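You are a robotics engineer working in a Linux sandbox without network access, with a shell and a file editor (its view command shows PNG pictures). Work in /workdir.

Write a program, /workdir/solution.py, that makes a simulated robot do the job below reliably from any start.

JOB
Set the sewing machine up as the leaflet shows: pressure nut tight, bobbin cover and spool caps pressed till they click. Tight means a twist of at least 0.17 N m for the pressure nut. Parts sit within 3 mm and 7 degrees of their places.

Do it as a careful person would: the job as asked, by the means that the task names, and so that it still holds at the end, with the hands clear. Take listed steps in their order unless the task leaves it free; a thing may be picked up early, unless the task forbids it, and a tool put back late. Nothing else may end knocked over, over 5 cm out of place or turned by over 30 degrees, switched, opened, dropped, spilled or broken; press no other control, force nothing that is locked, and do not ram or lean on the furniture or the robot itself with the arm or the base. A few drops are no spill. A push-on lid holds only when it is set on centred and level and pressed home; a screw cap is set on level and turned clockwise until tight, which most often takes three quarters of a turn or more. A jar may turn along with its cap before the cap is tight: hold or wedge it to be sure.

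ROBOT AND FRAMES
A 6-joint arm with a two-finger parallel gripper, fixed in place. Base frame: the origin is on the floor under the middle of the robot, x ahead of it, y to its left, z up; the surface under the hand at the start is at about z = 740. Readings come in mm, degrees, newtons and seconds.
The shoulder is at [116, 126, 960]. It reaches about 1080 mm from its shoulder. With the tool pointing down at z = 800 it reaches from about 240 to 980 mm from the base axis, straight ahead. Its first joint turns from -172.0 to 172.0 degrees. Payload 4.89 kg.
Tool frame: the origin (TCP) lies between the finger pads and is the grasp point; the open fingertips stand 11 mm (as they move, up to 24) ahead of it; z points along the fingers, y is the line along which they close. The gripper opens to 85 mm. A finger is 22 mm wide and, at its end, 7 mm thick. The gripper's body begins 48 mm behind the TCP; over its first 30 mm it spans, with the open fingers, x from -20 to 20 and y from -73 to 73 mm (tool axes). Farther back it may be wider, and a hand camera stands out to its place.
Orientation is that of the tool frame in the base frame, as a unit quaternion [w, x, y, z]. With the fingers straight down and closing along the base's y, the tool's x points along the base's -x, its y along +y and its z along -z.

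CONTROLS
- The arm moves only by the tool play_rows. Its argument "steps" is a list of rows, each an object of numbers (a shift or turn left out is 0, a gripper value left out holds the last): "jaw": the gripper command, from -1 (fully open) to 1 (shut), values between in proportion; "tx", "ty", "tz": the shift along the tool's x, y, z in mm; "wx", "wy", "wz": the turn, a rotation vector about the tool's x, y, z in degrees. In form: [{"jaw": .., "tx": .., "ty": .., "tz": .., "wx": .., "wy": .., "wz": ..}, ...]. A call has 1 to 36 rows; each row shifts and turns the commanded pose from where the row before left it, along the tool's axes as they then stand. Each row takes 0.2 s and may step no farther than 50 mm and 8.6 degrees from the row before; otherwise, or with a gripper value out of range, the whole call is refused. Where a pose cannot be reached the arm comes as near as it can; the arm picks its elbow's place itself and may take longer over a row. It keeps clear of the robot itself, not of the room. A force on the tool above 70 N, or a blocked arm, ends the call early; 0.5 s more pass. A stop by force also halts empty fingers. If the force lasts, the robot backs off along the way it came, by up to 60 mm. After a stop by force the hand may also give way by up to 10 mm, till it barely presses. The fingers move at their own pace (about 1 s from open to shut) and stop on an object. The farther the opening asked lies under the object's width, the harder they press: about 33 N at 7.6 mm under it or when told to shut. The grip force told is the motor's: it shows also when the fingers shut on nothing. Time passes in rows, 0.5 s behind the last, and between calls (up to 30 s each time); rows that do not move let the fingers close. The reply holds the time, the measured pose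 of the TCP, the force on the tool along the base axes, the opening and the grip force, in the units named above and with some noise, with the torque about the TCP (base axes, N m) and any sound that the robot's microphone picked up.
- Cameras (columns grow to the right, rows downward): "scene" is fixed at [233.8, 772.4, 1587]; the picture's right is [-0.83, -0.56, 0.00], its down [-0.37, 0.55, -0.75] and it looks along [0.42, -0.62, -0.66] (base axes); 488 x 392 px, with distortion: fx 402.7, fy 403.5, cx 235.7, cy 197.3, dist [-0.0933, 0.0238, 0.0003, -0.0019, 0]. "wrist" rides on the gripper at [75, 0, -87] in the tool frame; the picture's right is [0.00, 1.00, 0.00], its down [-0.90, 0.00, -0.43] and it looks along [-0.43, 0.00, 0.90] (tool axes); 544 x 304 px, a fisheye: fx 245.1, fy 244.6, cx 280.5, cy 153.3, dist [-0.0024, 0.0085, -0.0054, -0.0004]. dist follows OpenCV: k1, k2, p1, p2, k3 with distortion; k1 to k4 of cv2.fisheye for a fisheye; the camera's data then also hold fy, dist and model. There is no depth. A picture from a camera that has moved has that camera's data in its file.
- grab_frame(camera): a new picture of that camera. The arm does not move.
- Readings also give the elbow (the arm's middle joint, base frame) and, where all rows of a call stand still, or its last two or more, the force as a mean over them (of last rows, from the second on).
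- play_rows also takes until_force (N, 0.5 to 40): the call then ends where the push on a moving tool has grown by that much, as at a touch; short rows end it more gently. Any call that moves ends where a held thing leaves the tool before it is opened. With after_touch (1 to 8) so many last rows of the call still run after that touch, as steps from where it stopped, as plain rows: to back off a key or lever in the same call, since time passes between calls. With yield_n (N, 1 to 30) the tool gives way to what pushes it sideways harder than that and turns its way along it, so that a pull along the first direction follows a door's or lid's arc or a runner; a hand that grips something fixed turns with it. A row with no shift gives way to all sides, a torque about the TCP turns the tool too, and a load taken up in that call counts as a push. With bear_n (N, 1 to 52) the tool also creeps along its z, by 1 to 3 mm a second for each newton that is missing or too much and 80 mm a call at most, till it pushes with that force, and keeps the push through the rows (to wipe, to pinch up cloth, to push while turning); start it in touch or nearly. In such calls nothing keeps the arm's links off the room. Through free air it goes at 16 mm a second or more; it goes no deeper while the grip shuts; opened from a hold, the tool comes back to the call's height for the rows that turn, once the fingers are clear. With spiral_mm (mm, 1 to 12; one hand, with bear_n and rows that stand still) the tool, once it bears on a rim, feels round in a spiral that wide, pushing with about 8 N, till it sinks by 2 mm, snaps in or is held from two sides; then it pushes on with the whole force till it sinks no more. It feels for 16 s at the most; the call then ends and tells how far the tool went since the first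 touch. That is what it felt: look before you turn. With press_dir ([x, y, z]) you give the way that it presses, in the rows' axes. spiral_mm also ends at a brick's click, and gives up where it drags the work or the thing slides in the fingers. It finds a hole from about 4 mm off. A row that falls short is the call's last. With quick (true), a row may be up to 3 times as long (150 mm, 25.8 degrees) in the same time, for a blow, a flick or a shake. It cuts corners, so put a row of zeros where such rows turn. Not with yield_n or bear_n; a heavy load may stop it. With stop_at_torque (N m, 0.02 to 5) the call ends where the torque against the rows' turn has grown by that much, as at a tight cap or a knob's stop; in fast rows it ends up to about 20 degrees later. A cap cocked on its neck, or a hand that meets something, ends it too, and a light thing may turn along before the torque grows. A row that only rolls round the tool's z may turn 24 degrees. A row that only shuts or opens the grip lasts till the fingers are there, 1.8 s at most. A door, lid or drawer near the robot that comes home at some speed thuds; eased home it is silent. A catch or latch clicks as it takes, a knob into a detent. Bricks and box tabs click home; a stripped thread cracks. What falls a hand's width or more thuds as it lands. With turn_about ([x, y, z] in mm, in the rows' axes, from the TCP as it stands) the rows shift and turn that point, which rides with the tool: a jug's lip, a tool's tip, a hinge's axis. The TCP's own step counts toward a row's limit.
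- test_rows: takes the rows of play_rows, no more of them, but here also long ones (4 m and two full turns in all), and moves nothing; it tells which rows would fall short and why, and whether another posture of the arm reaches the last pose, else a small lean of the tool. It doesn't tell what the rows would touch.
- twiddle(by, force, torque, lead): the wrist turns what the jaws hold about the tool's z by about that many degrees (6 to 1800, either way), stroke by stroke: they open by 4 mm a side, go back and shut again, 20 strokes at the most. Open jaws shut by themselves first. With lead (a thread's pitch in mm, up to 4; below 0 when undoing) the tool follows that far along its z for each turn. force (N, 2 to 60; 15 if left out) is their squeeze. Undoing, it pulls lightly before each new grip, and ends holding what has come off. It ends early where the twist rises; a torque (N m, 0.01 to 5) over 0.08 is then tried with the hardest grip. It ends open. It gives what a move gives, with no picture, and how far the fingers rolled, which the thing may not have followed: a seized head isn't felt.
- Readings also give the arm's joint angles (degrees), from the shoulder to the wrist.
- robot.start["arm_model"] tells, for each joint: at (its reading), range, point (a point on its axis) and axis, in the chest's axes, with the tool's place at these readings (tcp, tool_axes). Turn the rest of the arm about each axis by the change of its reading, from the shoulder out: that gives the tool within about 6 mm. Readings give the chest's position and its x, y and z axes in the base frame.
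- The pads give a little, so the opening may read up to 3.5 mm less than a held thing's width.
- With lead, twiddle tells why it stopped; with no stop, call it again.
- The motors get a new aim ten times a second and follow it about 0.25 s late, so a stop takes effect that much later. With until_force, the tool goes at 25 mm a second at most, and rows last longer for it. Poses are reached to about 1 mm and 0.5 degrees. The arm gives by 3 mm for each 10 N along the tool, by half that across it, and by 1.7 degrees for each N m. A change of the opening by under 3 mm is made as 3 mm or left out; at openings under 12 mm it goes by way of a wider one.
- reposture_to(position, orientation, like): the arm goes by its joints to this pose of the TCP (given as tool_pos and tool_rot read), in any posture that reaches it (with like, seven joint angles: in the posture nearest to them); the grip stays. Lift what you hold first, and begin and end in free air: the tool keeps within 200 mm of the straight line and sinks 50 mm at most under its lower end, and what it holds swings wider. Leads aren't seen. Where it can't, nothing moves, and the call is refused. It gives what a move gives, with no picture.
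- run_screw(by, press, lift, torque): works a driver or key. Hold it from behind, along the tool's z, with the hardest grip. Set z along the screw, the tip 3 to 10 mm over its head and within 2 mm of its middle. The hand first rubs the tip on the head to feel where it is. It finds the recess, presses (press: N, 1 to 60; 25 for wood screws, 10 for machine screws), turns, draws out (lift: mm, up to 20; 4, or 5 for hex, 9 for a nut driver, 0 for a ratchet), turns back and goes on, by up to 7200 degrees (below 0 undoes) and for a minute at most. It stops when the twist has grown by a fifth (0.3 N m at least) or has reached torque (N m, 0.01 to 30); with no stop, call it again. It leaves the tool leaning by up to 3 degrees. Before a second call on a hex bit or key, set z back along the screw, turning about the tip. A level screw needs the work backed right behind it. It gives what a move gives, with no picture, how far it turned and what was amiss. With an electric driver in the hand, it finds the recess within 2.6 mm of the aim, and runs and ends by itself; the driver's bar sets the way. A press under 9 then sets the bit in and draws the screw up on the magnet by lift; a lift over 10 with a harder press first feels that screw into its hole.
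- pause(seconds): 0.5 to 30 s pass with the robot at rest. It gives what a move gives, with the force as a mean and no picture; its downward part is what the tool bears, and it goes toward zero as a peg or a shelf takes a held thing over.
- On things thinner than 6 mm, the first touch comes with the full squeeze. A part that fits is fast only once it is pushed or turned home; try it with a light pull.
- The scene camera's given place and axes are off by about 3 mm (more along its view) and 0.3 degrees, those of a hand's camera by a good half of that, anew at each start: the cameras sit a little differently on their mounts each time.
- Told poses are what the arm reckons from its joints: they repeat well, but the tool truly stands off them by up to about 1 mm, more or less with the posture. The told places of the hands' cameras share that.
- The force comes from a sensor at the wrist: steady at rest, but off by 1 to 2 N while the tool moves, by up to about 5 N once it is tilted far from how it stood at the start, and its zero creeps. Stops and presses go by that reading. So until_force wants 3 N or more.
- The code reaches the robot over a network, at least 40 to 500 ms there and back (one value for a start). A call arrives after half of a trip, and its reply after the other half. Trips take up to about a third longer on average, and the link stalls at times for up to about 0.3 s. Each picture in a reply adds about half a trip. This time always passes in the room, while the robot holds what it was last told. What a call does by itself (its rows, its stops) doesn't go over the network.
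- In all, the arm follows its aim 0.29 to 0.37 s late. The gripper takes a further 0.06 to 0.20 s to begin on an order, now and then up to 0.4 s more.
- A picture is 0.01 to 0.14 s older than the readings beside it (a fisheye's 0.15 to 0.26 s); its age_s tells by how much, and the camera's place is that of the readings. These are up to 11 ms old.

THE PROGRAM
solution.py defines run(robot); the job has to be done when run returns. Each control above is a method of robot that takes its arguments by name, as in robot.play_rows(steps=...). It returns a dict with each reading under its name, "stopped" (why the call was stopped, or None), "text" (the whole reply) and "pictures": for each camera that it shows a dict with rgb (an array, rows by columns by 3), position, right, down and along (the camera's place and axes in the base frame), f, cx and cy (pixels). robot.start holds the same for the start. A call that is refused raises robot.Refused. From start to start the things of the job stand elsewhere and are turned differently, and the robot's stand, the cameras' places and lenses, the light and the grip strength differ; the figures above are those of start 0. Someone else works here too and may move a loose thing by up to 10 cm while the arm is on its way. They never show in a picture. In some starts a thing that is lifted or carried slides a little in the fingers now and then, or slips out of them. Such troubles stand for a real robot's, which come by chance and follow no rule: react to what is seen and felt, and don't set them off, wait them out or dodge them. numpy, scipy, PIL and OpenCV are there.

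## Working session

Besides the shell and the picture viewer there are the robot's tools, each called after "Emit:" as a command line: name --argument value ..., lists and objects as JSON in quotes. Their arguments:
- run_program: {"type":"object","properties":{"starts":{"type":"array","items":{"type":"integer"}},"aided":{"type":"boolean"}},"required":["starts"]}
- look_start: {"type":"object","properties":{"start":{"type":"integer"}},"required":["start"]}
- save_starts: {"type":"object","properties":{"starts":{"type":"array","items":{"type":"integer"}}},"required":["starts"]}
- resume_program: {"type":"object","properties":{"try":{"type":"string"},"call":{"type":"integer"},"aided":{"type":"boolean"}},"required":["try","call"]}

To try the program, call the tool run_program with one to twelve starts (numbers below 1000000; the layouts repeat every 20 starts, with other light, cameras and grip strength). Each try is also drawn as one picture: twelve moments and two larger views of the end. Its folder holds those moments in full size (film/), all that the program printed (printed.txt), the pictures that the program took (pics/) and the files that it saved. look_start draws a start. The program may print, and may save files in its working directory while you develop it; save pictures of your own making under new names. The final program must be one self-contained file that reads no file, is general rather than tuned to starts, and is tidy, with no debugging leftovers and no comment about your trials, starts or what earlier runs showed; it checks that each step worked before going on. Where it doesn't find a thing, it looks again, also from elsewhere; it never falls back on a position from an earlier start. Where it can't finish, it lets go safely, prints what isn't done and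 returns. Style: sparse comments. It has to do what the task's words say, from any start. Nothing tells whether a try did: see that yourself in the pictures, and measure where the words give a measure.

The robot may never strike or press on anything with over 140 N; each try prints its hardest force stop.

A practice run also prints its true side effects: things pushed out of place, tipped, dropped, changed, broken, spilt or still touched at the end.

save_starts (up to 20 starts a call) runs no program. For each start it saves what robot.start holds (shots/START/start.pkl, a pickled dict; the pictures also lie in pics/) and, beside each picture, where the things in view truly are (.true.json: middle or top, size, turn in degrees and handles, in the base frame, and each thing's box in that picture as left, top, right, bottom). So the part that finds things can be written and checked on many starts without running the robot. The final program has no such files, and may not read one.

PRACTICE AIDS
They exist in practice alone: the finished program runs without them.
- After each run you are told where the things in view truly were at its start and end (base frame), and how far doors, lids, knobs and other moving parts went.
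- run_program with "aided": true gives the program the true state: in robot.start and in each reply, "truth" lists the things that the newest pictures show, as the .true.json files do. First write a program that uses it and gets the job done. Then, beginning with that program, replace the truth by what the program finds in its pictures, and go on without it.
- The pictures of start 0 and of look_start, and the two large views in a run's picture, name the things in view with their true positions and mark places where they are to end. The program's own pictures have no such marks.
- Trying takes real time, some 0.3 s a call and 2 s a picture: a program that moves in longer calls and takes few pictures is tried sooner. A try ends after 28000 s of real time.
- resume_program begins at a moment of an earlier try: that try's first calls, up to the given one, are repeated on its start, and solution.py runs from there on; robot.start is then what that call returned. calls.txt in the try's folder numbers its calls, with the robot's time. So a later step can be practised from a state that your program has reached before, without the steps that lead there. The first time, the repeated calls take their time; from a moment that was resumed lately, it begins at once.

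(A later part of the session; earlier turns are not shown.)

```bash
cd /workdir && cat src/shapes.py src/geo.py
```

```text
# ---------------------------------------------------------------- shapes

SKIN = 0.08


def slab(start, step, low, high):
    step = np.where(abs(step) < 1e-9, 1e-9, step)
    a, b = (low - start) / step, (high - start) / step
    return np.minimum(a, b), np.maximum(a, b)


def line(a, b, pitch):
    a, b = np.asarray(a, float), np.asarray(b, float)
    n = int(np.clip(norm(b - a) / pitch, 1, 50))
    return a + (b - a) * ((np.arange(n) + 0.5) / n)[:, None], np.tile(unit(b - a), (n, 1))


def spaced(a, b, pitch):
    return np.linspace(a, b, int((b - a) / pitch) + 2)


def spokes(count):
    a = np.arange(count) * 2 * np.pi / count
    return np.stack([np.cos(a), np.sin(a), 0 * a], 1)


def joined(pieces):
    return [np.concatenate(column) for column in zip(*pieces)]


class Box:
    bore = 0

    def __init__(self, x, y, z, paint=None):
        self.low, self.high = np.sort(np.array([x, y, z], float)).T
        self.paint = paint

    def distance(self, points):
        q = np.maximum(self.low - points, points - self.high)
        return norm(np.maximum(q, 0)) + np.minimum(q.max(-1), 0)

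    def hit(self, eye, rays):
        a, b = slab(eye[:, None], rays.T, self.low[:, None] + SKIN, self.high[:, None] - SKIN)
        enter = a.max(0)
        return np.where((0 < enter) & (enter < b.min(0)), enter, np.inf)

    @cached_property
    def rims(self):
        corners = np.array(list(product(*zip(self.low, self.high))))
        return joined(line(corners[i], corners[i + k], 1.8) for i in range(8) for k in (1, 2, 4) if not i & k)

    def edges(self, eye):
        return self.rims

    def skin(self, pitch):
        faces = []
        for k in range(3):
            spans = [spaced(a, b, pitch) for a, b in zip(self.low, self.high)]
            spans[k] = self.low[k], self.high[k]
            faces += product(*spans)
        return np.unique(faces, axis=0)


class Tube:
    """An upright cylinder; a bore goes down to `floor` above its foot, or right through."""

    def __init__(self, radius, z, paint=None, bore=0, floor=-1, at=(0, 0)):
        self.radius, self.z, self.paint, self.bore, self.floor = radius, z, paint, bore, floor
        self.at = np.array([*at, 0.0])
        self.low, self.high = self.at + [-radius, -radius, z[0]], self.at + [radius, radius, z[1]]

    def distance(self, points):
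        a = norm(points[..., :2] - self.at[:2]) - self.radius
        b = np.maximum(self.z[0] - points[..., 2], points[..., 2] - self.z[1])
        return np.hypot(np.maximum(a, 0), np.maximum(b, 0)) + np.minimum(np.maximum(a, b), 0)

    def hit(self, eye, rays):
        x, y, z = eye - self.at
        square = np.maximum(rays[:, 0] ** 2 + rays[:, 1] ** 2, 1e-9)
        middle = -(x * rays[:, 0] + y * rays[:, 1]) / square

        def span(radius, low, high):
            half = np.sqrt(np.maximum(middle ** 2 - (x * x + y * y - radius ** 2) / square, 0))
            a, b = slab(z, rays[:, 2], low, high)
            return np.maximum(a, middle - half), np.minimum(b, middle + half)

        enter, leave = span(self.radius - SKIN, self.z[0] + SKIN, self.z[1] - SKIN)
        if self.bore:
            a, b = span(self.bore + SKIN, self.z[0] + self.floor - SKIN, self.z[1] + 1)
            enter = np.where((a <= enter) & (enter < b), b, enter)
        return np.where((0 < enter) & (enter < leave), enter, np.inf)

    @cached_property
    def rims(self):
        circles = [(self.radius, z) for z in self.z]
        if self.bore:
            circles += [(self.bore, self.z[1]), (self.bore, self.z[0] + max(self.floor, 0))]
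        rings = [(r, z, spokes(int(np.clip(4 * r, 20, 56)))) for r, z in circles]
        return joined((self.at + r * out + UP * z, np.cross(UP, out)) for r, z, out in rings)

    def edges(self, eye):
        x, y, _ = eye - self.at
        spread = np.arccos(self.radius / max(np.hypot(x, y), self.radius))
        sides = [self.at + self.radius * np.array([np.cos(a), np.sin(a), 0])
                 for a in np.arctan2(y, x) + np.array([-spread, spread])]
        return joined([self.rims] + [line(s + UP * self.z[0], s + UP * self.z[1], 1.5) for s in sides])

    def skin(self, pitch):
        rings = [*product([self.radius], spaced(*self.z, pitch)), *product(spaced(self.bore, self.radius, pitch)[:-1], self.z)]
        return np.concatenate([self.at + UP * z + r * spokes(int(2 * np.pi * r / pitch) + 3) for r, z in rings])


class Roller:
    """A cylinder that lies along y."""
    SWAP = [0, 2, 1]
    paint, bore = None, 0

    def __init__(self, radius, y, at):
        self.tube = Tube(radius, y, at=at)
        self.low, self.high = self.tube.low[self.SWAP], self.tube.high[self.SWAP]

    def distance(self, points):
        return self.tube.distance(points[..., self.SWAP])

    def hit(self, eye, rays):
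        return self.tube.hit(eye[self.SWAP], rays[:, self.SWAP])


class Solid:
    """A union of pieces; those without paint hide and obstruct but aren't looked for."""

    def __init__(self, *pieces):
        self.pieces = pieces
        self.painted = [piece for piece in pieces if piece.paint]
        self.lows, self.highs = np.array([[piece.low, piece.high] for piece in pieces]).swapaxes(0, 1)
        self.bounds = Box(*zip(self.lows.min(0), self.highs.max(0)))

    def distance(self, points):
        return np.min([piece.distance(points) for piece in self.pieces], 0)

    def clearance(self, centres, radii, plenty=20.0):
        """The gaps to some spheres, up to plenty."""
        gaps = np.full(len(centres), plenty)
        near = self.bounds.distance(centres) - radii < plenty
        if near.any():
            centres, radii = centres[near], radii[near]
            low, high = (centres - radii[:, None]).min(0) - plenty, (centres + radii[:, None]).max(0) + plenty
            for k in np.flatnonzero(((self.lows < high) & (self.highs > low)).all(1)):
                gaps[near] = np.minimum(gaps[near], self.pieces[k].distance(centres) - radii)
        return gaps

    def hit(self, eye, rays):
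        """How many ray lengths from the eye each ray meets the solid."""
        return np.min([piece.hit(eye, rays) for piece in self.pieces], 0)

    def outline(self, eye):
        points, tangents = joined(piece.edges(eye) for piece in self.painted)
        seen = self.hit(eye, points - eye) > 1
        return points[seen], tangents[seen]

    @cached_property
    def hull(self):
        return np.concatenate([piece.skin(5) for piece in self.pieces])


def fingertip(opening):
    """How far the fingertips stand ahead of the TCP."""
    return np.sqrt(57.5 ** 2 - (opening / 2 - 5.5) ** 2) - 33


@lru_cache(None)
def fingers(opening):
    half, tip = opening / 2, fingertip(opening)
    sizes = [(11, half, half + 7.5, tip - 37.5, tip), (8, half + 7, half + 13.5, tip - 40, tip - 6),
             (19, half, half + 31, tip - 60, tip - 39), (20, 0.6 * half, 52 + half / 2, -50, tip - 52),
             (20, 0, 64 + half / 4, -92, -46)]
    return Solid(*[Box((-x, x), (side * a, side * b), (c, d)) for x, a, b, c, d in sizes for side in (-1, 1)])


@lru_cache(None)
def hand_points(opening):
    """Points on the hand, with the room that each is to keep."""
    body = [Tube(38, (-190, -95)), Box((-55, -33), (-14, 14), (-117, -80)), Box((38, 97), (-14, 14), (-118, -80))]
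    grain = [(4, 0.5)] * 2 + [(6, 1)] * 2 + [(11, 4)] * 6 + [(12, 5)] * 3
    skins = [(piece.skin(pitch), room) for piece, (pitch, room) in zip([*fingers(opening).pieces, *body], grain)]
    return joined((points, np.full(len(points), float(room))) for points, room in skins)


# The board's and the machine's frames: origin in the middle of the mat, x to the rear, y toward the needle.
TABLE_Z = -10
PIN_HOLDERS = (-40, -385), (40, -385)
FELT_STANDS = (-85, -245), (-85, -315)
MAT = Box((-149.2, 149.2), (-429, 429), (TABLE_Z, 0), "mat")
BOARD = Solid(MAT, Tube(2.5, (0, 6), at=(86, 245)),
              *[Tube(10.8, (0, 16), "wood", bore=3.2, floor=1, at=at) for at in PIN_HOLDERS],
              *[Tube(9, (0, 9), at=at) for at in FELT_STANDS],
              *[Box((x - 3, x + 3), (310, 350), (0, 8), "wood") for x in (14, 46)])
RACE, STUD, HEAD_PIN, WHEEL_PIN, WINDER = [(8, y) for y in (127, 59, -7, -65, -121)]
BED_Z = 38.5
MACHINE = Solid(
    Box((-95, 95), (-177, 177), (0, 30), "walnut"), Box((-83, 83), (-165, 165), (30, 36)),
    Box((-83, 83), (-165, 102), (30, BED_Z)), Box((-83, -19), (102, 165), (30, BED_Z)),
    Box((35, 83), (102, 165), (30, BED_Z)), Box((-19, 35), (152, 165), (30, BED_Z)),
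    Tube(19.9, (33, 36.1), "grey", bore=16.3, at=RACE),
    Tube(43, (36, 62), at=(8, -113)), Tube(31, (36, 200), at=(8, -113)), Box((-38, 8), (-130, -96), (68, 102)),
    Box((-14, 30), (-113, 40), (160, 208)), Box((-14, 30), (39, 81), (104, 212)), Box((-34, 8), (45, 72), (125, 195)),
    Roller(49, (-174, -156), (8, 184)), Roller(15, (-182, -130), (8, 184)),
    Tube(3, (212, 245), "grey", at=STUD),
    *[Tube(13.5, (200, 221), "black", bore=2.9, floor=7, at=at) for at in (HEAD_PIN, WHEEL_PIN)],
    Tube(11.4, (198, 217), "grey", at=WINDER), Tube(3, (217, 230), at=WINDER))
SEATS = Solid(*MACHINE.pieces[1:])
FITTED = Solid(*MACHINE.pieces, *[Tube(15, (221, 284), at=at) for at in (HEAD_PIN, WHEEL_PIN)])
LEAFLET = Solid(Box((0, 3), (-210, 210), (0, 300), "grey"))


@dataclass(eq=False)
class Kind:
    """A sort of part, standing on its foot at the origin."""
    name: str
    solid: Solid
    width: float  # between the fingers
    holds: list  # a height on its axis, and how far the fingertips reach past that point
    max_pitch: float = 20  # between the tool and its axis as it goes into its seat
    stances: tuple = (0, 35, 90)  # tilts at which it may be let go on the mat
    reversible: bool = True
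    round: bool = True

    def __post_init__(self):
        self.height = self.solid.hull[:, 2].max()
        self.radius = norm(self.solid.hull[:, :2]).max()
        self.paints = {piece.paint for piece in self.solid.painted} - {"wood", "bare"}
        self.convincing = 0.28 if "chrome" in self.paints else 0.5  # the likeness that it takes to believe in one

    def middle(self, pose):
        return pose(UP * self.height / 2)

    def flipped(self, pose):
        return pose @ Pose(UP * self.height, rot(LEFT, 180))


def reel(radius, height, flange, core, bore, paints):
    spans = (0, flange), (flange, height - flange), (height - flange, height)
    return Solid(*[Tube(r, z, paint, bore) for r, z, paint in zip((radius, core, radius), spans, paints)])


CASE = Kind("bobbin case", Solid(Tube(15.8, (0, 14), "black", 10.7, 2)), 32, [(11, 3), (9, 5)], reversible=False)
FULL_BOBBIN = Kind("full bobbin", reel(10.3, 11.7, 1.2, 9.8, 2.6, ("grey", "teal", "grey")), 20.6, [(9, 2.6), (7, 4)])
EMPTY_BOBBIN = Kind("empty bobbin", reel(10.3, 11.7, 1.2, 4.5, 2.6, ("bare", "bare", "grey")), 20.6,
                    [(6, 5.4), (10, 6), (10, 3.5)])
COVER = Kind("bobbin cover", Solid(Box((-21, 21), (-23, 23), (0, 2.3)), Box((-24, 24), (-26, 26), (2.3, 5), "grey"),
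                                   Box((-5.3, 5.3), (-12.8, 12.8), (5, 13), "grey")),
             26, [(10, 4), (11, 3), (11.5, 2)], max_pitch=11, stances=(0, 35), reversible=False, round=False)
UPTURNED_COVER = Kind("bobbin cover", Solid(Box((-5.3, 5.3), (-12.8, 12.8), (0, 8)), Box((-24, 24), (-26, 26), (8, 11))),
                      52, [(9.5, 4), (9.5, 2.5)], max_pitch=-1, stances=(110,), reversible=False, round=False)
SPRING = Kind("presser spring", Solid(Tube(5.8, (0, 20), "chrome", 4.3)), 12, [(13, 8), (14, 4.5), (15, 2)],
              max_pitch=90, stances=(0, 90))
NUT = Kind("pressure nut", Solid(Tube(7, (0, 4), bore=3), Tube(12.2, (4, 14), "brass", 3)), 24.8,
           [(9, 6), (10, 3.5)], max_pitch=0, stances=(0, 25, 90), reversible=False)
PIN = Kind("spool pin", Solid(Tube(2.9, (0, 72), "chrome")), 6, [(49, 10), (56, 5), (56, 2.3), (56, 1.7)],
           max_pitch=90, stances=(0, 90))
FELT = Kind("spool felt", Solid(Tube(13.8, (0, 3.6), "red", 3.2)), 28, [(2, 4), (2, 1.4), (2, 0.8), (3, 1.4), (3, 0.6)],
            stances=(0, 35))
TEAL_SPOOL, PINK_SPOOL = SPOOLS = [
    Kind(f"{paint} spool", reel(15, 43, 4, 14, 3.2, ("wood", paint, "wood")), 29.5, [(30, 10), (22, 9), (30, 5)],
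         max_pitch=90, stances=(0, 90))
    for paint in ("teal", "pink")]
CAP = Kind("spool cap", Solid(Tube(13.5, (0, 3), "grey", 3.2), Tube(6.7, (3, 15), "grey")), 14,
           [(10, 5.5), (11, 3.3), (12, 2.5)], reversible=False)
STANDS = {PIN: [(at, 0) for at in PIN_HOLDERS], FELT: [(at, 9) for at in FELT_STANDS]}


@dataclass(eq=False)
class Step:
    kind: Kind
    at: tuple
    entry: float  # height of the part's foot where it meets its seat
    release: float  # where the fingers let go
    home: float
    push: float = 0
    clicks: bool = False

    @property
    def hover(self):
        """Where the part's foot is held for a look; a long part may have slid farther."""
        return self.entry + 20 + self.kind.height / 6


STEPS = [Step(CASE, RACE, 36, 31.5, 22), Step(FULL_BOBBIN, RACE, 36, 32.5, 24),
         Step(COVER, RACE, 39, 36, 36, push=38, clicks=True),
         Step(SPRING, STUD, 245, 213, 212), Step(NUT, STUD, 245, 240, 232),
         Step(EMPTY_BOBBIN, WINDER, 230, 217, 217, push=16),
         *[Step(PIN, at, 221, 207, 207, push=30) for at in (HEAD_PIN, WHEEL_PIN)],
         *[Step(FELT, at, 279, 224.5, 221) for at in (HEAD_PIN, WHEEL_PIN)],
         Step(TEAL_SPOOL, HEAD_PIN, 279, 226, 225), Step(PINK_SPOOL, WHEEL_PIN, 279, 226, 225),
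         *[Step(CAP, at, 279, 268.5, 268.5, push=26, clicks=True) for at in (HEAD_PIN, WHEEL_PIN)]]
KINDS = list(dict.fromkeys(step.kind for step in STEPS))
import copy
from dataclasses import dataclass
from functools import cached_property, lru_cache
from itertools import islice, product
from operator import attrgetter, itemgetter

import cv2
import numpy as np
from scipy import ndimage, optimize
from scipy.spatial.transform import Rotation

AHEAD, LEFT, UP = np.eye(3)
first, by_score = itemgetter(0), attrgetter("score")


def norm(v):
    return np.sqrt(np.einsum("...i,...i", v, v))


def unit(v):
    v = np.asarray(v, float)
    return v / np.maximum(norm(v), 1e-12)[..., None]


def rot(axis, degrees):
    return turned(unit(axis) * np.radians(degrees))


def down(yaw):
    """Tool pointing down; at yaw 0 the hand camera is on the -x side."""
    return rot(UP, yaw) @ np.diag([-1.0, 1.0, -1.0])


def angle(a, b):
    return np.degrees(np.arccos(np.clip(np.dot(a, b), -1, 1)))


def swing(axis):
    """The shortest turn that takes UP to the axis, as a rotation vector."""
    side = np.cross(UP, axis)
    return np.radians(angle(UP, axis)) * (unit(side) if side.any() else np.array([0.0, 1.0, 0.0]))


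def turned(vector):
    return cv2.Rodrigues(np.asarray(vector, float))[0]


class Pose:
    def __init__(self, p=(0, 0, 0), R=np.eye(3)):
        self.p, self.R = np.array(p, float), R

    def __call__(self, points):
        return np.asarray(points, float) @ self.R.T + self.p

    def __matmul__(self, other):
        return Pose(self(other.p), self.R @ other.R)

    def __add__(self, shift):
        return Pose(self.p + shift, self.R)

    @property
    def axis(self):
        return self.R[:, 2]

    @property
    def inverse(self):
        return Pose(-self.p @ self.R, self.R.T)

    def local(self, points):
        return (np.asarray(points, float) - self.p) @ self.R

    def gap(self, other):
        cosine = (np.trace(self.R.T @ other.R) - 1) / 2
        return norm(self.p - other.p), np.degrees(np.arccos(np.clip(cosine, -1, 1)))


class View:
    """A picture with its camera."""

    def __init__(self, pic):
        self.rgb = pic.get("rgb")
        self.pos = np.array(pic["position"], float)
        u, _, vt = np.linalg.svd(np.array([pic["right"], pic["down"], pic["along"]], float).T)
        self.axes = u @ vt
        self.focal = np.array([pic["f"], pic.get("fy", pic["f"])], float)
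        self.centre = np.array([pic["cx"], pic["cy"]], float)
        self.dist = np.array(pic["dist"], float)
        self.fisheye = pic["model"] == "fisheye"

    def project(self, points):
        q = (np.asarray(points, float) - self.pos) @ self.axes
        k = self.dist
        if self.fisheye:
            r = np.maximum(np.hypot(q[..., 0], q[..., 1]), 1e-9)
            t = np.arctan2(r, q[..., 2])
            s = t * t
            gain = t * (1 + s * (k[0] + s * (k[1] + s * (k[2] + s * k[3])))) / r
            xy = q[..., :2] * gain[..., None]
        else:
            x, y = q[..., 0] / q[..., 2], q[..., 1] / q[..., 2]
            s = x * x + y * y
            g = 1 + s * (k[0] + s * (k[1] + s * k[4]))
            xy = np.stack([x * g + 2 * k[2] * x * y + k[3] * (s + 2 * x * x),
                           y * g + k[2] * (s + 2 * y * y) + 2 * k[3] * x * y], -1)
        return xy * self.focal + self.centre

    def rays(self, pixels):
        xy = (np.asarray(pixels, float) - self.centre) / self.focal
        k = self.dist
        if self.fisheye:
            r = np.maximum(np.hypot(xy[..., 0], xy[..., 1]), 1e-9)
            t = r
            for _ in range(6):
                s = t * t
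                t = r / (1 + s * (k[0] + s * (k[1] + s * (k[2] + s * k[3]))))
            q = np.concatenate([xy * (np.sin(t) / r)[..., None], np.cos(t)[..., None]], -1)
        else:
            x, y = xy[..., 0], xy[..., 1]
            for _ in range(8):
                s = x * x + y * y
                g = 1 + s * (k[0] + s * (k[1] + s * k[4]))
                x, y = ((xy[..., 0] - 2 * k[2] * x * y - k[3] * (s + 2 * x * x)) / g,
                        (xy[..., 1] - k[2] * (s + 2 * y * y) - 2 * k[3] * x * y) / g)
            q = unit(np.stack([x, y, np.ones_like(x)], -1))
        return q @ self.axes.T

    def on_level(self, pixels, z):
        d = self.rays(pixels)
        return self.pos + d * ((z - self.pos[2]) / d[..., 2])[..., None]
```

```bash
cd /workdir && cat src/arm.py src/devlog.py src/vision.py
```

```text
# ---------------------------------------------------------------- the arm

GIVE = 0.4  # mm that the arm yields for each newton
MAST = -65, -150  # a post on the robot's own stand


class Setback(Exception):
    """A step went wrong in a way that another attempt may mend."""


class GiveUp(Exception):
    """The job can't go on."""


class Links:
    """Where the arm's links lie for a tool pose, elbow up and wrist outward."""

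    def __init__(self, start):
        model = start["arm_model"]
        point, axis = np.array(model["point"]), np.array(model["axis"])
        self.chest = Pose(start["chest position"], np.array(start["chest axes"]).T)
        self.base = np.array([*point[0, :2], point[1, 2]])
        self.sideways = (point - self.base) @ axis[1]
        flat = point - np.outer(self.sideways, axis[1])
        self.upper, self.fore = norm(flat[3] - flat[1]), norm(flat[4] - flat[3])
        self.wrist = abs((point[6] - point[5]) @ axis[5])
        self.hand = abs((model["tcp"] - point[5]) @ axis[6])

    def solve(self, pose):
        """The tool's heading by its joints, the slack to their limits, and spheres on the links; None out of reach."""
        tool = self.chest.inverse @ pose
        hub = tool.p - self.hand * tool.axis - self.base
        if norm(hub[:2]) < 250:
            return None
        bearing = np.arctan2(hub[1], hub[0]) - np.arcsin(self.sideways[5] / norm(hub[:2]))
        out, side, _ = turned(UP * bearing).T
        forward = unit(np.cross(tool.axis, side))
        inner = hub - self.wrist * forward
        reach = np.hypot(inner @ out, inner[2])
        roll = np.degrees(np.arctan2(tool.R[:, 1] @ forward, -tool.R[:, 0] @ forward))
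        slack = min(self.upper + self.fore - 10 - reach, reach - 205, 166 - abs(roll), 100 * (0.8 - abs(tool.axis @ side)))
        if slack < -9:
            return None
        rise = np.arctan2(inner[2], inner @ out) + np.arccos(
            (self.upper ** 2 + reach ** 2 - self.fore ** 2) / (2 * self.upper * reach))
        elbow = self.upper * (np.cos(rise) * out + np.sin(rise) * UP) + self.sideways[3] * side
        outer = inner + (self.sideways[4] - self.sideways[5]) * side
        end = outer + 12 * unit(outer - elbow)
        limbs = [(elbow, end, 18, 64), *[(elbow + k * side, outer + k * side, 16, 57) for k in (-25, 25)], (outer, inner, 7, 51),
                 (inner - 22 * forward, hub + 8 * forward, 7, 51), (hub - 22 * tool.axis, hub + 40 * tool.axis, 4, 51),
                 (elbow, elbow + 150 * side, 5, 85)]
        spheres, radii = joined((self.base + a + np.outer(np.arange(n) / (n - 1), b - a), [r] * n) for a, b, n, r in limbs)
        slack = min(slack, 3 * (norm(spheres[:18, :2] - MAST).min() - 78))
        return np.degrees(bearing) - roll, slack, self.chest(spheres), radii

    def between(self, a, b, step, turn=8.0):
        """Poses from a (left out) to b, turning the way that the last joint allows."""
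        ends = []
        for pose in a, b:
            lean = swing(-pose.axis)
            x = turned(-lean) @ pose.R[:, 0]
            yaw = np.degrees(np.arctan2(-x[1], -x[0]))
            solved = self.solve(pose)
            near = solved[0] if solved else np.degrees(np.arctan2(pose.p[1], pose.p[0])) - 12
            ends.append(np.array([*pose.p, *lean, near + (yaw - near + 180) % 360 - 180]))
        change = ends[1] - ends[0]
        count = int(max(norm(change[:3]) / step, (np.degrees(norm(change[3:6])) + abs(change[6])) / turn)) + 1
        return [Pose(s[:3], turned(s[3:6]) @ down(s[6])) for s in np.linspace(*ends, count + 1)[1:]]


class Arm:
    def __init__(self, robot):
        self.robot = robot
        self.links = Links(robot.start)
        self.sounds = ""
        self.read(robot.start)
        self.aim = self.pose
        self.jaw = -1.0
        camera = View(robot.start["pictures"]["wrist"])
        mount = self.pose.inverse @ Pose(camera.pos, camera.axes)
        self.mount = MOUNT if max(mount.gap(MOUNT)) < 1.5 else mount

    def read(self, reply):
        self.reply = reply
        self.pose = Pose(reply["tool_pos"], Rotation.from_quat(np.roll(reply["tool_rot"], -1)).as_matrix())
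        self.opening = int(np.clip(round(reply["grip_width"]), 0, 85))
        self.force = np.array(reply["contact_force"])
        self.sounds += str(reply.get("heard", ""))
        LOG("reply", self, reply)  # DEV
        return reply["stopped"]

    def rows(self, poses):
        changes = [a.inverse @ b for a, b in zip([self.aim] + poses, poses)]
        rows = [[*change.p, *Rotation.from_matrix(change.R).as_rotvec(degrees=True), self.jaw] for change in changes]
        return [dict(zip(("tx", "ty", "tz", "wx", "wy", "wz", "jaw"), map(float, row))) for row in rows]

    def play(self, poses, **options):
        """Run through the poses, a row each; returns why it stopped early, or None."""
        for begin in range(0, len(poses), 36):
            batch = poses[begin:begin + 36]
            stopped = self.read(self.robot.play_rows(steps=self.rows(batch), **options))
            self.aim = batch[-1]
            off, askew = self.aim.gap(self.pose)
            if stopped or off > 15 + 0.5 * norm(self.force) or askew > 4:
                self.aim = self.pose
                return stopped or "the arm fell short"
        return None

    def through(self, waypoints, step, turn):
        return [pose for a, b in zip([self.aim] + waypoints, waypoints) for pose in self.links.between(a, b, step, turn) + [b]]

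    def reaches(self, waypoints):
        LOG("call")  # DEV
        return "would fall short" not in self.robot.test_rows(steps=self.rows(self.through(waypoints, 120, 25)[:36]))["text"]

    def follow(self, waypoints, step=45, rest=2):
        stopped = self.play(self.through(waypoints, step, 8) + waypoints[-1:] * rest)
        if not stopped and self.aim.gap(self.pose)[0] > 2.5:
            self.aim = self.pose
            stopped = self.play(waypoints[-1:] * (1 + rest))
        if stopped or self.aim.gap(self.pose)[0] > 4:
            self.aim = self.pose
            raise Setback(stopped or "the arm fell short")

    def shift(self, shift, step=12):
        self.follow([self.aim + shift], step, 0)

    def feel(self, shift, force, step):
        """Move straight until the push has grown by the force; returns whether it has."""
        stopped = self.play(self.links.between(self.aim, self.aim + shift, step), until_force=force)
        if stopped and "force" not in stopped:
            raise Setback(stopped)
        return bool(stopped)

    def bear(self, force, rows, **options):
        """Push straight down with the force, then ease off; returns why it ended early, or None."""
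        stopped = self.read(self.robot.play_rows(steps=[{"jaw": self.jaw}] * rows, bear_n=force,
                                                 press_dir=(-UP @ self.aim.R).tolist(), **options))
        self.aim = self.pose + -UP * GIVE * max(self.force[2], 0)
        self.ease_off()
        return stopped

    def ease_off(self):
        self.play([self.pose] * 2)

    def open_to(self, opening, wait=True):
        self.jaw = float(np.clip(1 - opening / 42.5, -1, 1))
        if wait:
            self.read(self.robot.play_rows(steps=[{"jaw": self.jaw}] * 2))

    def look(self):
        """A hand-camera picture; its camera also tells the tool's pose more finely than the readings do."""
        reply = self.robot.grab_frame(camera="wrist")
        view = Picture(reply["pictures"]["wrist"])
        view.tool, view.opening = view.told @ self.mount.inverse, self.opening
        self.aim = view.tool
        LOG("look", self, reply)  # DEV
        return view


import pickle, time
_S = dict(n=0, calls=0, truth=None, file=None)
def _say(*a):
    if _S["file"] is None:
        _S["file"] = open("log.txt", "w", buffering=1)
    print(*a, file=_S["file"])
def LOG(what, arm=None, reply=None, *more):
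    if what == "reply":
        _S["calls"] += 1
        extra = {k: v for k, v in reply.items() if k not in ("text", "truth", "pictures", "tool_pos", "tool_rot", "contact_force", "moment", "grip_width", "grip_force", "time", "joint angles", "elbow", "chest position", "chest axes", "arm_model", "stopped", "mean force") and "allow" not in k and "stopped in" not in k}
        _say("   .%d t%.0f" % (_S["calls"] - 1, reply["time"]), reply["tool_pos"], "F", reply["contact_force"], "w", reply["grip_width"], reply["grip_force"], (reply["stopped"] or "").split("; the comm")[0].replace("the force on the tool changed by as much as was asked", "touch"), extra or "")
    elif what == "part":
        part = reply
        T = [t for t in _S["truth"] or [] if t["name"] == part.kind.name]
        t = min(T, key=lambda t: norm(part.middle - t["centre"]), default=None)
        _say("  >", arm, part.kind.name, part.middle.round(1), "tilt %.1f score %.2f" % (angle(part.pose.axis, UP), part.score), *[np.round(m, 2) for m in more], *(["TRUE off", ((t["centre"] - part.middle) @ (_S["axes"] if "held" in arm else np.eye(3))).round(1), "tilt", t["tilt"]] if t else []))
    elif what == "job":
        INJECT(arm)
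    elif what == "save":
        pickle.dump(reply, open(arm + ".pkl", "wb"))
    elif what == "call":
        _S["calls"] += 1
    elif what == "look":
        _S["calls"] += 1
        _S["n"] += 1
        _S["truth"] = reply.get("truth")
        _S["axes"] = np.stack([np.cross(arm.aim.R[:, 1], UP), arm.aim.R[:, 1], UP], 1)
        r = {k: v for k, v in arm.reply.items() if k not in ("pictures", "truth")}
        r["truth"] = reply.get("truth")
        pic = dict(list(reply["pictures"].values())[0])
        pic["rgb"] = cv2.imencode(".png", pic["rgb"])[1]
        pickle.dump((r, pic), open("s%03d.pkl" % _S["n"], "wb"))
        _say("   pic", _S["n"], "cpu %.0f" % time.process_time())
    else:
        _say("  >", what, *[np.round(m, 2) if isinstance(m, (float, np.ndarray, tuple)) else m for m in (arm, reply, *more) if m is not None])
np.set_printoptions(suppress=True)
def VEC(p):
    return np.r_[p.p, Rotation.from_matrix(p.R).as_rotvec(degrees=True)]
DROPS = []
def INJECT(job):
    if not DROPS or "truth" not in job.robot.start:
        return
    rng = np.random.default_rng(int(abs(job.robot.start["pictures"]["scene"]["cx"]) * 1000))
    todo = [k for k in KINDS if k.name in DROPS or "all" in DROPS]
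    arm, follow = job.arm, job.arm.follow
    def dropping(waypoints, step=45, rest=2):
        if job.held and job.held.kind in todo and step == 35:
            todo.remove(job.held.kind)
            poses = arm.through(waypoints, step, 8)
            arm.play(poses[:rng.integers(2, 13) if rng.random() < 0.75 else rng.integers(2, len(poses) + 1)])
            jaw = arm.jaw
            arm.open_to(job.held.kind.width + 6)
            arm.open_to((1 - jaw) * 42.5)
            LOG("INJECTED", job.world.board.local(arm.pose.p).round())
            raise Setback("injected drop")
        follow(waypoints, step, rest)
    arm.follow = dropping
    do = job.do
    def going_on(step):
        try:
            do(step)
        except GiveUp as e:
            print("GAVE UP", e)
            LOG("GAVEUP")
            job.withdraw(step)
    job.do = going_on


# ---------------------------------------------------------------- seeing

MOUNT = Pose((75, 0, -87), rot(LEFT, -25.5) @ rot(UP, 90))
# From log red, green and blue to brightness, red against green, and green against blue.
OPPONENTS = np.float32([[0.3, 0.55, 0.15], [1, -1, 0], [0, 1, -1]])


def sample(image, pixels):
    shape = pixels.shape[:-1] + image.shape[2:]
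    if not pixels.size:
        return np.zeros(shape)
    grid = np.asarray(pixels, np.float32).reshape(-1, pixels.shape[-2], 2)
    return cv2.remap(image, grid, None, cv2.INTER_LINEAR, borderMode=cv2.BORDER_REPLICATE).reshape(shape)


def doubled(directions):
    x, y = directions.T
    return np.stack([x * x - y * y, 2 * x * y], 1)


def ramp(value, no, yes):
    return np.clip(2 * (value - no) / (yes - no) - 1, -1, 1)


class Picture(View):
    def __init__(self, pic):
        super().__init__(pic)
        self.told = Pose(self.pos, self.axes)
        self.tone = np.log(cv2.GaussianBlur(np.float32(self.rgb), (0, 0), 0.6) + 20) @ OPPONENTS.T
        hue = cv2.GaussianBlur(self.tone[..., 1:], (0, 0), 0.8)
        self.contrast = np.dstack([self.tone[..., 0], hue * np.float32([2, 1.2])])
        rows, columns = np.mgrid[:self.rgb.shape[0], :self.rgb.shape[1]]
        self.pixels = np.dstack([columns, rows])[::2, ::2] + 0.5
        self.hide([])

    def correct(self, correction):
        camera = self.told @ correction
        self.pos, self.axes = camera.p, camera.R

    def hide(self, things):
        """Note how far the camera sees at each pixel, given the solids in its way and their poses."""
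        depth = np.where(norm((self.pixels - self.centre) / self.focal) < 1.06, 5000.0, 0)
        depth[[0, -1]] = depth[:, [0, -1]] = 0
        rays = self.rays(self.pixels).reshape(-1, 3)
        for solid, pose in things:
            depth = np.minimum(depth, solid.hit(pose.local(self.pos), rays @ pose.R).reshape(depth.shape))
        self.depth = cv2.erode(np.float32(depth), np.ones((3, 3)))

    def sees(self, points, pixels):
        column, row = np.moveaxis(np.clip((pixels + 0.5) / 2, 0, np.array(self.depth.shape[::-1]) - 1).astype(int), -1, 0)
        return norm(points - self.pos) < self.depth[row, column] + 6

    @cached_property
    def grain(self):
        """The direction of the edge at each pixel as a doubled angle, fading where there is none."""
        dx, dy = [cv2.Scharr(self.contrast, -1, k, 1 - k, scale=1 / 32) for k in (1, 0)]
        xx, yy, xy = (dx * dx).sum(2), (dy * dy).sum(2), (dx * dy).sum(2)
        scale = 0.7 * (xx + yy) + 0.5 * cv2.GaussianBlur(xx + yy, (0, 0), 1.5) + 0.025 ** 2
        return np.dstack([xx - yy, 2 * xy]) / scale[..., None]

    def paint(self, mat):
        """Rate each pixel from -1 to 1 for each paint, with the mat's colour as the white balance."""
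        light, red, yellow = np.moveaxis(self.tone - np.float32(mat), 2, 0)
        cool = red - 1.15 * yellow  # nil on both the mat and the table
        shade = cv2.GaussianBlur(light, (0, 0), 4) - light
        tests = {"grey": [ramp(cool, 0, 0.08), ramp(red, 0.23, 0.15), ramp(light, -0.95, -0.55)],
                 "black": [ramp(cool - 0.1 * light, 0.07, 0.14), ramp(abs(red), 0.22, 0.12), ramp(light, -0.1, -0.45)],
                 "brass": [ramp(yellow - 0.9 * red, 0.06, 0.3), ramp(yellow, 0.1, 0.3)],
                 "teal": [ramp(red, 0, -0.2)],
                 "pink": [ramp(red, 0.25, 0.5), ramp(yellow, -0.05, -0.2)],
                 "red": [ramp(red, 0.3, 0.6), ramp(abs(yellow), 0.22, 0.12)],
                 "wood": [ramp(red, 0.05, 0.3), ramp(yellow, 0.04, 0.25), ramp(yellow, 0.55, 0.4)],
                 "chrome": [ramp(0.25 * abs(shade) + np.maximum(cool, 0) + np.clip(0.1 - abs(red - 0.1), 0, 0.04), 0.01, 0.11),
                            ramp(abs(red - 0.1), 0.2, 0.12), ramp(yellow, 0.3, 0.2)],
                 "bare": [ramp(red, -0.08, 0.03)],
                 "hole": [ramp(shade, -0.02, 0.15)]}
        self.paints = {name: np.float32(np.min(values, 0)) for name, values in tests.items()}


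class Trace:
    """A solid's visible edges as they fall in one picture."""

    def __init__(self, view, solid, pose):
        points, tangents = solid.outline(pose.local(view.pos))
        points, tangents = pose(points), tangents @ pose.R.T
        seen = view.sees(points, view.project(points))
        self.view, self.points, self.tangents, self.share = view, points[seen], tangents[seen], seen.mean()
        across = unit(np.cross(self.points - view.pos, self.tangents))
        self.pixels, ahead, aside = view.project([self.points, self.points + self.tangents / 10, self.points + across / 10])
        self.normals = unit((ahead - self.pixels)[:, ::-1] * [1, -1])
        self.pull = across * 10 * ((aside - self.pixels) * self.normals).sum(1, keepdims=True)

    def slopes(self, frame):
        """Pixels across the edge for each mm of shift and degree of turn in the frame."""
        return np.hstack([self.pull @ frame.R, np.radians(np.cross(self.points - frame.p, self.pull)) @ frame.R])

    def steps(self, reach):
        """The clearest colour steps across each edge point: their offsets and weights."""
        offsets = np.arange(-reach - 1, reach + 1.1, 0.5)
        profile = sample(self.view.contrast, self.pixels[:, None] + offsets[:, None] * self.normals[:, None])
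        rise = ndimage.gaussian_filter1d(norm(profile[:, 2:] - profile[:, :-2]), 0.8, axis=1)
        before, peak, after = rise[:, :-2], rise[:, 1:-1], rise[:, 2:]
        weight = np.where((peak > before) & (peak >= after), peak ** 2 / (peak ** 2 + 0.05 ** 2), 0)
        weight *= np.sqrt(peak / (ndimage.maximum_filter1d(peak, 13, axis=1) + 1e-6))
        where = offsets[2:-2] + np.clip(0.25 * (after - before) / np.maximum(2 * peak - before - after, 1e-6), -1, 1)
        best = np.argsort(-weight, 1)[:, :4]
        return np.take_along_axis(where, best, 1), np.take_along_axis(weight, best, 1)


def matches(offsets, weights, expected, blur):
    likely = weights * np.exp(-0.5 * ((offsets - expected[:, None]) / blur) ** 2) + 1e-12
    total = likely.sum(1)
    return (likely * offsets).sum(1) / total, total / (total + 0.25)


def adjust(slopes, offsets, weights, leeway, so_far, reach):
    """The change of the unknowns that brings the edges onto the steps, within their leeway."""
    change = np.zeros(len(leeway))
    stiffness = 1 / np.square(leeway)
    for blur in np.geomspace(reach / 2, max(reach / 6, 0.6), 7):
        goal, trust = matches(offsets, weights, slopes @ change, blur)
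        weighted = slopes.T * trust / (1 + blur ** 2)
        change = np.linalg.solve(weighted @ slopes + np.diag(stiffness), weighted @ goal - stiffness * so_far)
    return change


def nudge(change):
    return Pose(change[:3], turned(np.radians(change[3:])))


def fit(views, solid, pose, leeway, reaches=(4, 2), frame=None):
    """Fit a pose to the pictures' edges; leeway is in mm and degrees along and about the frame's axes."""
    frame = frame or Pose(pose.p)
    body, so_far = frame.inverse @ pose, np.zeros(6)
    for reach in reaches:
        traces = [Trace(view, solid, frame @ body) for view in views]
        change = adjust(*joined((trace.slopes(frame), *trace.steps(reach)) for trace in traces), leeway, so_far, reach)
        frame, so_far = frame @ nudge(change), so_far + change
    return frame @ body


def agreement(views, solid, pose):
    """How well the solid's visible edges lie along the pictures' edges; 1 at best."""
    traces = [Trace(view, solid, pose) for view in views]
    grain, normals = joined((sample(trace.view.grain, trace.pixels), trace.normals) for trace in traces)
    return (grain * doubled(normals)).sum() / (len(grain) + 1)


def calibrate(views, board, machine):
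    """Fit the hand camera's seat on its mount together with the poses of the board and the machine."""
    poses, so_far = [Pose(), board, machine], np.zeros(18)
    leeway = [3, 3, 4, 0.3, 0.3, 0.3] + 2 * [20, 20, 5, 0.002, 0.002, 3]
    for reach in 10, 6, 4, 2, 2:
        rows = []
        for view, (k, solid) in product(views, ((1, BOARD), (2, MACHINE))):
            trace = Trace(view, solid, poses[k])
            slopes = np.zeros((len(trace.points), 3, 6))
            slopes[:, 0], slopes[:, k] = -trace.slopes(Pose(view.pos, view.axes)), trace.slopes(poses[k])
            rows.append((slopes.reshape(-1, 18), *trace.steps(reach)))
        change = adjust(*joined(rows), leeway, so_far, reach)
        poses, so_far = [pose @ nudge(part) for pose, part in zip(poses, change.reshape(3, 6))], so_far + change
        for view in views:
            view.correct(poses[0])
            if reach == 6:
                view.hide([(fingers(view.opening), view.tool), (MACHINE, poses[2])])
    return poses
```

```bash
cd /workdir && cat t_cv.py && cat mods.py | head -120 && cat t_plan.py
```

```text
from mods import *
import re,mods,multiprocessing
def nums(s): return [float(x) for x in re.findall(r'-?\d+\.?\d*',s)]
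rests=Scene.rests
def go(r):
    b,m,L,view,_=jobrun(r); sc=Scene(b); sc.machine=m; out=[]; prev=None
    for n,ls in L.items():
        l=[l for l in ls[1:] if l.startswith('seen bobbin cover') and 'TRUE' in l]
        if l and prev==n-1 and len(out)<6 and norm(np.array(nums(l[0])[5:8]))<15:
            vs=[view(n),view(n-1)]; p=np.array(nums(l[0])[:3]); o=[nums(l[0])[-1]]
            for use in vs,vs[1:]:
              for s in 1,-1:
                Scene.rests=lambda self,k,sp:[(a,b_,0 if s<0 else c) for a,b_,c in rests(self,k,sp) if a.axis[2]*s>0]
                e=sc.examine(COVER,p,use,True); o.append(round(e.score,2))
                if s<0 and use is vs: t=round(angle(e.pose.axis,UP))
            out.append(o+[t])
        if l: prev=n
    return out
with multiprocessing.Pool(2) as pool: A=np.array(sum(pool.map(go,sorted(glob.glob('runs/01[3-6]*'))),[]))
U=A[A[:,0]<90]; print('upright: margin two views',np.sort(U[:,1]-U[:,2])[:8],'one',np.sort(U[:,3]-U[:,4])[:8]); print(A[A[:,0]>90])
from dev import *
def LOG(*a): a[0] in ("reply","leaflet","call") or print(*[np.round(x,2) if isinstance(x,(float,np.ndarray)) else x for x in a],end=' ')
for m in ('geo','shapes','vision','find','arm','plan'):
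    exec(compile(open(f'/workdir/src/{m}.py').read(),m+'.py','exec'))
def P(f):
    v0=lp(f); v=Picture(v0.pic); v.r=v0.r; v.tool=v.told@MOUNT.inverse; v.opening=min(round(v0.r['grip_width']),85); return v
def true_board(r):
    for f in sorted(glob.glob(r+'/s[0-9]*.pkl')):
        for t in pickle.load(open(f,'rb'))[0]['truth'] or []:
            if t['name']=='sewing machine board': return Pose([*t['centre'][:2],750],rot(UP,t['yaw']+90))
def yaw(p): return np.degrees(np.arctan2(p.R[1,0],p.R[0,0]))
def vec(p): return np.r_[p.p,Rotation.from_matrix(p.R).as_rotvec(degrees=True)]
def overlay(v,things,k=3):
    im=cv2.resize((255*(v.rgb/255.)**.7).astype(np.uint8),None,fx=k,fy=k,interpolation=cv2.INTER_CUBIC)
    for s,p in things:
        for q in Trace(v,s,p).pixels:
            q=np.round((q+.5)*k-.5).astype(int)
            if 0<=q[0]<im.shape[1] and 0<=q[1]<im.shape[0]: im[q[1]:q[1]+1+(k>3),q[0]:q[0]+1+(k>3)]=(255,0,255)
    return im
def dims(solid,obs,minn=60):
    """per-edge shifts that the pictures ask for"""
    G={}
    for v,p in obs:
        t=Trace(v,solid,p)
        if not len(t.points): continue
        o,w=t.steps(3); g,tr=matches(o,w,np.zeros(len(o)),1.3)
        q=p.local(t.points); tg=t.tangents@p.R; pl=t.pull@p.R
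        for k,pc in enumerate(solid.painted):
            on=np.flatnonzero(abs(pc.distance(q))<1e-4 if isinstance(pc,Box) else pc.distance(q)<1e-4)
            for i in on:
                if isinstance(pc,Box):
                    a=[j for j in range(3) if abs(tg[i,j])<1e-6]
                    if len(a)<2: continue
                    key=(k,*[f"{'xyz'[j]}={q[i,j]+1e-6:.1f}" for j in a]); J=pl[i,a]
                else:
                    d=(q[i]-pc.at)*[1,1,0]; side=abs(tg[i,2])>.5
                    key=(k,f"r={norm(d)+1e-6:.1f}",'side' if side else f"z={q[i,2]+1e-6:.1f}"); J=[pl[i]@unit(d),pl[i,2],pl[i,0],pl[i,1]]
                G.setdefault(key,[]).append([*J,g[i],tr[i]])
    for key in sorted(G):
        A=np.array(G[key]); J,g,w=A[:,:-2],A[:,-2],A[:,-1]
        if len(A)<minn: continue
        x=np.linalg.solve(J.T*w@J+3*np.eye(J.shape[1]),J.T*w@g)
        print('  ',*key,len(A),x,'trust %.2f rms %.2f'%(w.mean(),np.sqrt(w@(g-J@x)**2/w.sum())))
def calibrated(r,ns):
    c,b,m=[Pose(*x) for x in pickle.load(open('/workdir/cal.pkl','rb'))[r]]
    vs=[P(r+'/s%03d.pkl'%n) for n in ns]
    for v in vs: v.correct(c); v.hide([(fingers(v.opening),v.tool),(MACHINE,m)])
    return vs,b,m
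KN={k.name:k for k in KINDS}
def true_pose(t,B):
    k=KN[t['name']]; c=np.array(t['centre']); q=B.local(c)
    out=B.R@(np.array([np.sign(q[0]),0,0]) if abs(q[0])-150>abs(q[1])-430 else np.array([0,np.sign(q[1]),0]))
    R=rot(np.cross(UP,out),t['tilt'])@rot(UP,t['yaw'])
    return Pose(c-R[:,2]*k.height/2,R)
def closeups(r):
    L=partlist(r); G={}
    for n,nm,p in L: G.setdefault((nm,tuple(p)),[]).append(n)
    for (nm,p),ns in G.items():
        vs,b,m=calibrated(r,ns)
        ts=[[t for t in v.r['truth'] if t['name']==nm and norm(np.array(t['centre'])-p)<3] for v in vs]
        if all(ts): yield KN[nm],ts[0][0],vs,b,m,ns
def scene_of(r):
    vs,b,m=calibrated(r,range(1,12)); sc=Scene(b); sc.machine=m; sc.mat=mat_colour(vs,b)
    for v in vs: v.paint(sc.mat)
    return sc,vs
def ab(n): return ''.join(w[:2] for w in n.split())
def jobrun(r):
    """calibration and the pictures of a full run, with the log lines that follow each"""
    (c,b,m),mat,start=(lambda x:([Pose(*p) for p in x[0]],x[1],x[2]))(pickle.load(open(r+'/cal.pkl','rb')))
    L={};n=0;step=None
    for l in open(r+'/log.txt'):
        if l.startswith('   pic'): n=int(l.split()[1]); L[n]=[step]
        elif l.startswith('  > STEP'): step=l[9:].strip()
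        elif l.startswith('  >') and n: L[n].append(l[4:].strip())
    def view(n,more=()):
        v=P(r+'/s%03d.pkl'%n); v.correct(c); v.hide([(fingers(v.opening),v.tool),(MACHINE,m),*more]); v.paint(mat); return v
    return b,m,L,view,start
from mods import *
import time,multiprocessing
def go(r):
    sc,vs=scene_of(r); s=st(r); w=World(sc.board,Links(s)); w.machine=sc.machine
    globals()['LOG']=lambda *a:None
    w.find_leaflet(vs[:3]); w.take_stock([s.kind for s in STEPS],vs); out=r[-2:]; t0=time.time()
    for step in STEPS:
        ps=[p for p in w.parts if p.kind is step.kind and not p.seated]
        out+=' '+ab(step.kind.name)
        if ps:
            p=ps[0]
            for k in range(3):
                pl=w.plan(p,step); w.parts.remove(p)
                if pl is None: out+='!NOPLAN'; break
                pitch=angle(pl.held.pose.axis,-UP); lean=angle(pl.take.axis,-UP)
                if pitch>1 or lean>1: out+='(p%.0f l%.0f)'%(pitch,lean)
                c,g=w.to_seat(pl.held,step) if pl.direct else w.to_free_spot(pl.held,p.middle)
                top=g@pl.held.pose.inverse+UP*(step.hover-step.release if pl.direct else HOVER)
                if not next(w.route(pl.take+25*UP,top,step.kind.width,pl.held),None): out+='!NOROUTE'
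                if pl.direct: break
                out+='>'; p=Part(p.kind,g); w.parts.append(p)
        else: out+='?'
        w.parts.append(Part(step.kind,w.seat(step,step.home),1,True))
    return out+' %.0fs'%(time.time()-t0)
with multiprocessing.Pool(2) as pool:
    for s in pool.imap(go,[r for r in RUNS if len(sys.argv)<2 or r[-2:] in sys.argv]): print(s)
```

```bash
cd /workdir && export OMP_NUM_THREADS=1 OPENBLAS_NUM_THREADS=1 && sed -e 's/out.append(o+\[t\])/out.append(o+[t,int(r[5:8]),int(r[-2:]),n])/' -e "s/^U=A.*/U=A[A[:,0]<90]; print(U[np.argsort(U[:,1]-U[:,2])[:8]]); print(U[np.argsort(U[:,3]-U[:,4])[:8]]); print(A[A[:,0]>90])/" t_cv.py > t_cv2.py && time python3 t_cv2.py
```

```text
[[ 13.     0.62   0.85   0.62   0.84 166.    16.    58.    36.  ]
 [ 13.     0.63   0.86   0.65   0.83 167.    16.    58.    33.  ]
 [ 20.     0.83   0.9    0.8    0.88 160.    16.    57.    30.  ]
 [  0.     0.82   0.86   0.86   0.92 179.    16.    60.    33.  ]
 [ 11.     0.82   0.85   0.79   0.85 168.    15.    42.    27.  ]
 [ 14.     0.78   0.79   0.83   0.69 166.    16.    56.    31.  ]
 [  0.     0.39   0.36  -1.    -1.   173.    14.    49.    25.  ]
 [  0.     0.77   0.73   0.81   0.71 179.    14.    49.    26.  ]]
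[[ 13.     0.62   0.85   0.62   0.84 166.    16.    58.    36.  ]
 [ 13.     0.63   0.86   0.65   0.83 167.    16.    58.    33.  ]
 [ 20.     0.83   0.9    0.8    0.88 160.    16.    57.    30.  ]
 [  0.     0.82   0.86   0.86   0.92 179.    16.    60.    33.  ]
 [ 11.     0.82   0.85   0.79   0.85 168.    15.    42.    27.  ]
 [  0.     0.83   0.7   -1.    -1.   178.    14.    53.    23.  ]
 [  0.     0.39   0.36  -1.    -1.   173.    14.    49.    25.  ]
 [  0.     0.78   0.69   0.81   0.78 180.    14.    44.    22.  ]]
[[157.     0.62   0.74   0.58   0.76 156.    16.    47.    44.  ]
 [158.     0.63   0.76   0.59   0.78 157.    16.    47.    45.  ]
 [158.     0.63   0.71   0.61   0.78 157.    16.    47.    46.  ]
 [159.     0.63   0.74   0.61   0.8  158.    16.    47.    47.  ]
 [159.     0.64   0.74   0.45   0.74 158.    16.    47.    48.  ]]
real	0m16.283s
user	0m30.064s
sys	0m0.403s
```

```bash
cd /workdir && export OMP_NUM_THREADS=1 OPENBLAS_NUM_THREADS=1 && time python3 t_plan.py | grep -v leaflet
```

```text
22 boca(p0 l47)>(p11 l11) fubo(p0 l6)>(p11 l11) boco(p0 l12)>(p11 l11) prsp prnu embo(p20 l20) sppi sppi spfe spfe tesp pisp spca spca 18s
25 boca(p11 l21)>(p11 l11) fubo(p11 l11) boco(p11 l11) prsp prnu embo(p20 l20) sppi sppi spfe spfe tesp pisp(p75 l15) spca spca(p20 l20) 15s
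26 boca(p11 l11) fubo(p11 l20)>(p11 l11) boco(p11 l11) prsp prnu embo(p20 l16)> sppi sppi spfe spfe tesp pisp spca spca 12s
23 boca(p11 l29)>(p11 l11) fubo(p11 l11) boco(p11 l11) prsp prnu embo sppi sppi spfe spfe tesp(p11 l11) pisp(p11 l11) spca spca(p20 l20) 13s
27 boca(p11 l11) fubo(p11 l11) boco(p11 l11) prsp(p11 l11) prnu(p11 l11)> embo sppi sppi spfe spfe tesp pisp spca spca(p11 l19)> 17s
28 boca(p11 l11) fubo(p11 l11) boco(p11 l11) prsp prnu embo(p11 l11) sppi sppi spfe spfe tesp pisp spca spca 12s
29 boca(p20 l20) fubo(p11 l11) boco(p0 l9)>(p11 l11) prsp(p11 l11) prnu(p30 l30)> embo(p20 l20) sppi sppi spfe spfe tesp pisp spca(p11 l11) spca(p20 l20) 16s
32 boca(p11 l11) fubo(p11 l11) boco(p11 l11) prsp prnu embo sppi sppi spfe spfe tesp pisp(p75 l15) spca spca(p20 l18)> 11s
33 boca(p11 l11) fubo(p0 l10)>(p11 l11) boco(p20 l20)>(p11 l11) prsp? prnu(p30 l30)> embo(p20 l20) sppi sppi spfe spfe tesp(p75 l17) pisp spca spca 15s
34 boca(p11 l11) fubo(p20 l20) boco(p11 l11) prsp prnu(p11 l11)> embo sppi sppi spfe spfe tesp pisp spca spca 14s
35 boca(p11 l11) fubo(p11 l11) boco(p11 l11) prsp prnu embo sppi sppi spfe spfe tesp(p75 l17) pisp spca spca(p30 l8)> 12s
36 boca(p11 l11) fubo(p11 l24)>(p11 l11) boco(p0 l13)>(p11 l11) prsp prnu embo sppi sppi spfe spfe tesp(p75 l15) pisp spca spca 13s
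37 boca(p11 l11) fubo(p11 l11) boco(p0 l19)>(p11 l11) prsp prnu embo sppi sppi spfe spfe tesp pisp(p75 l15) spca spca 12s
38 boca(p20 l27)>(p11 l11) fubo(p11 l11) boco(p11 l11) prsp prnu embo sppi sppi spfe spfe tesp pisp spca(p20 l7)> spca(p20 l19)> 17s
40 boca(p11 l11) fubo(p11 l11) boco(p11 l11) prsp prnu(p11 l11)> embo sppi sppi spfe spfe tesp pisp(p75 l17) spca spca 15s
real	2m36.496s
user	4m58.804s
sys	0m0.575s
```

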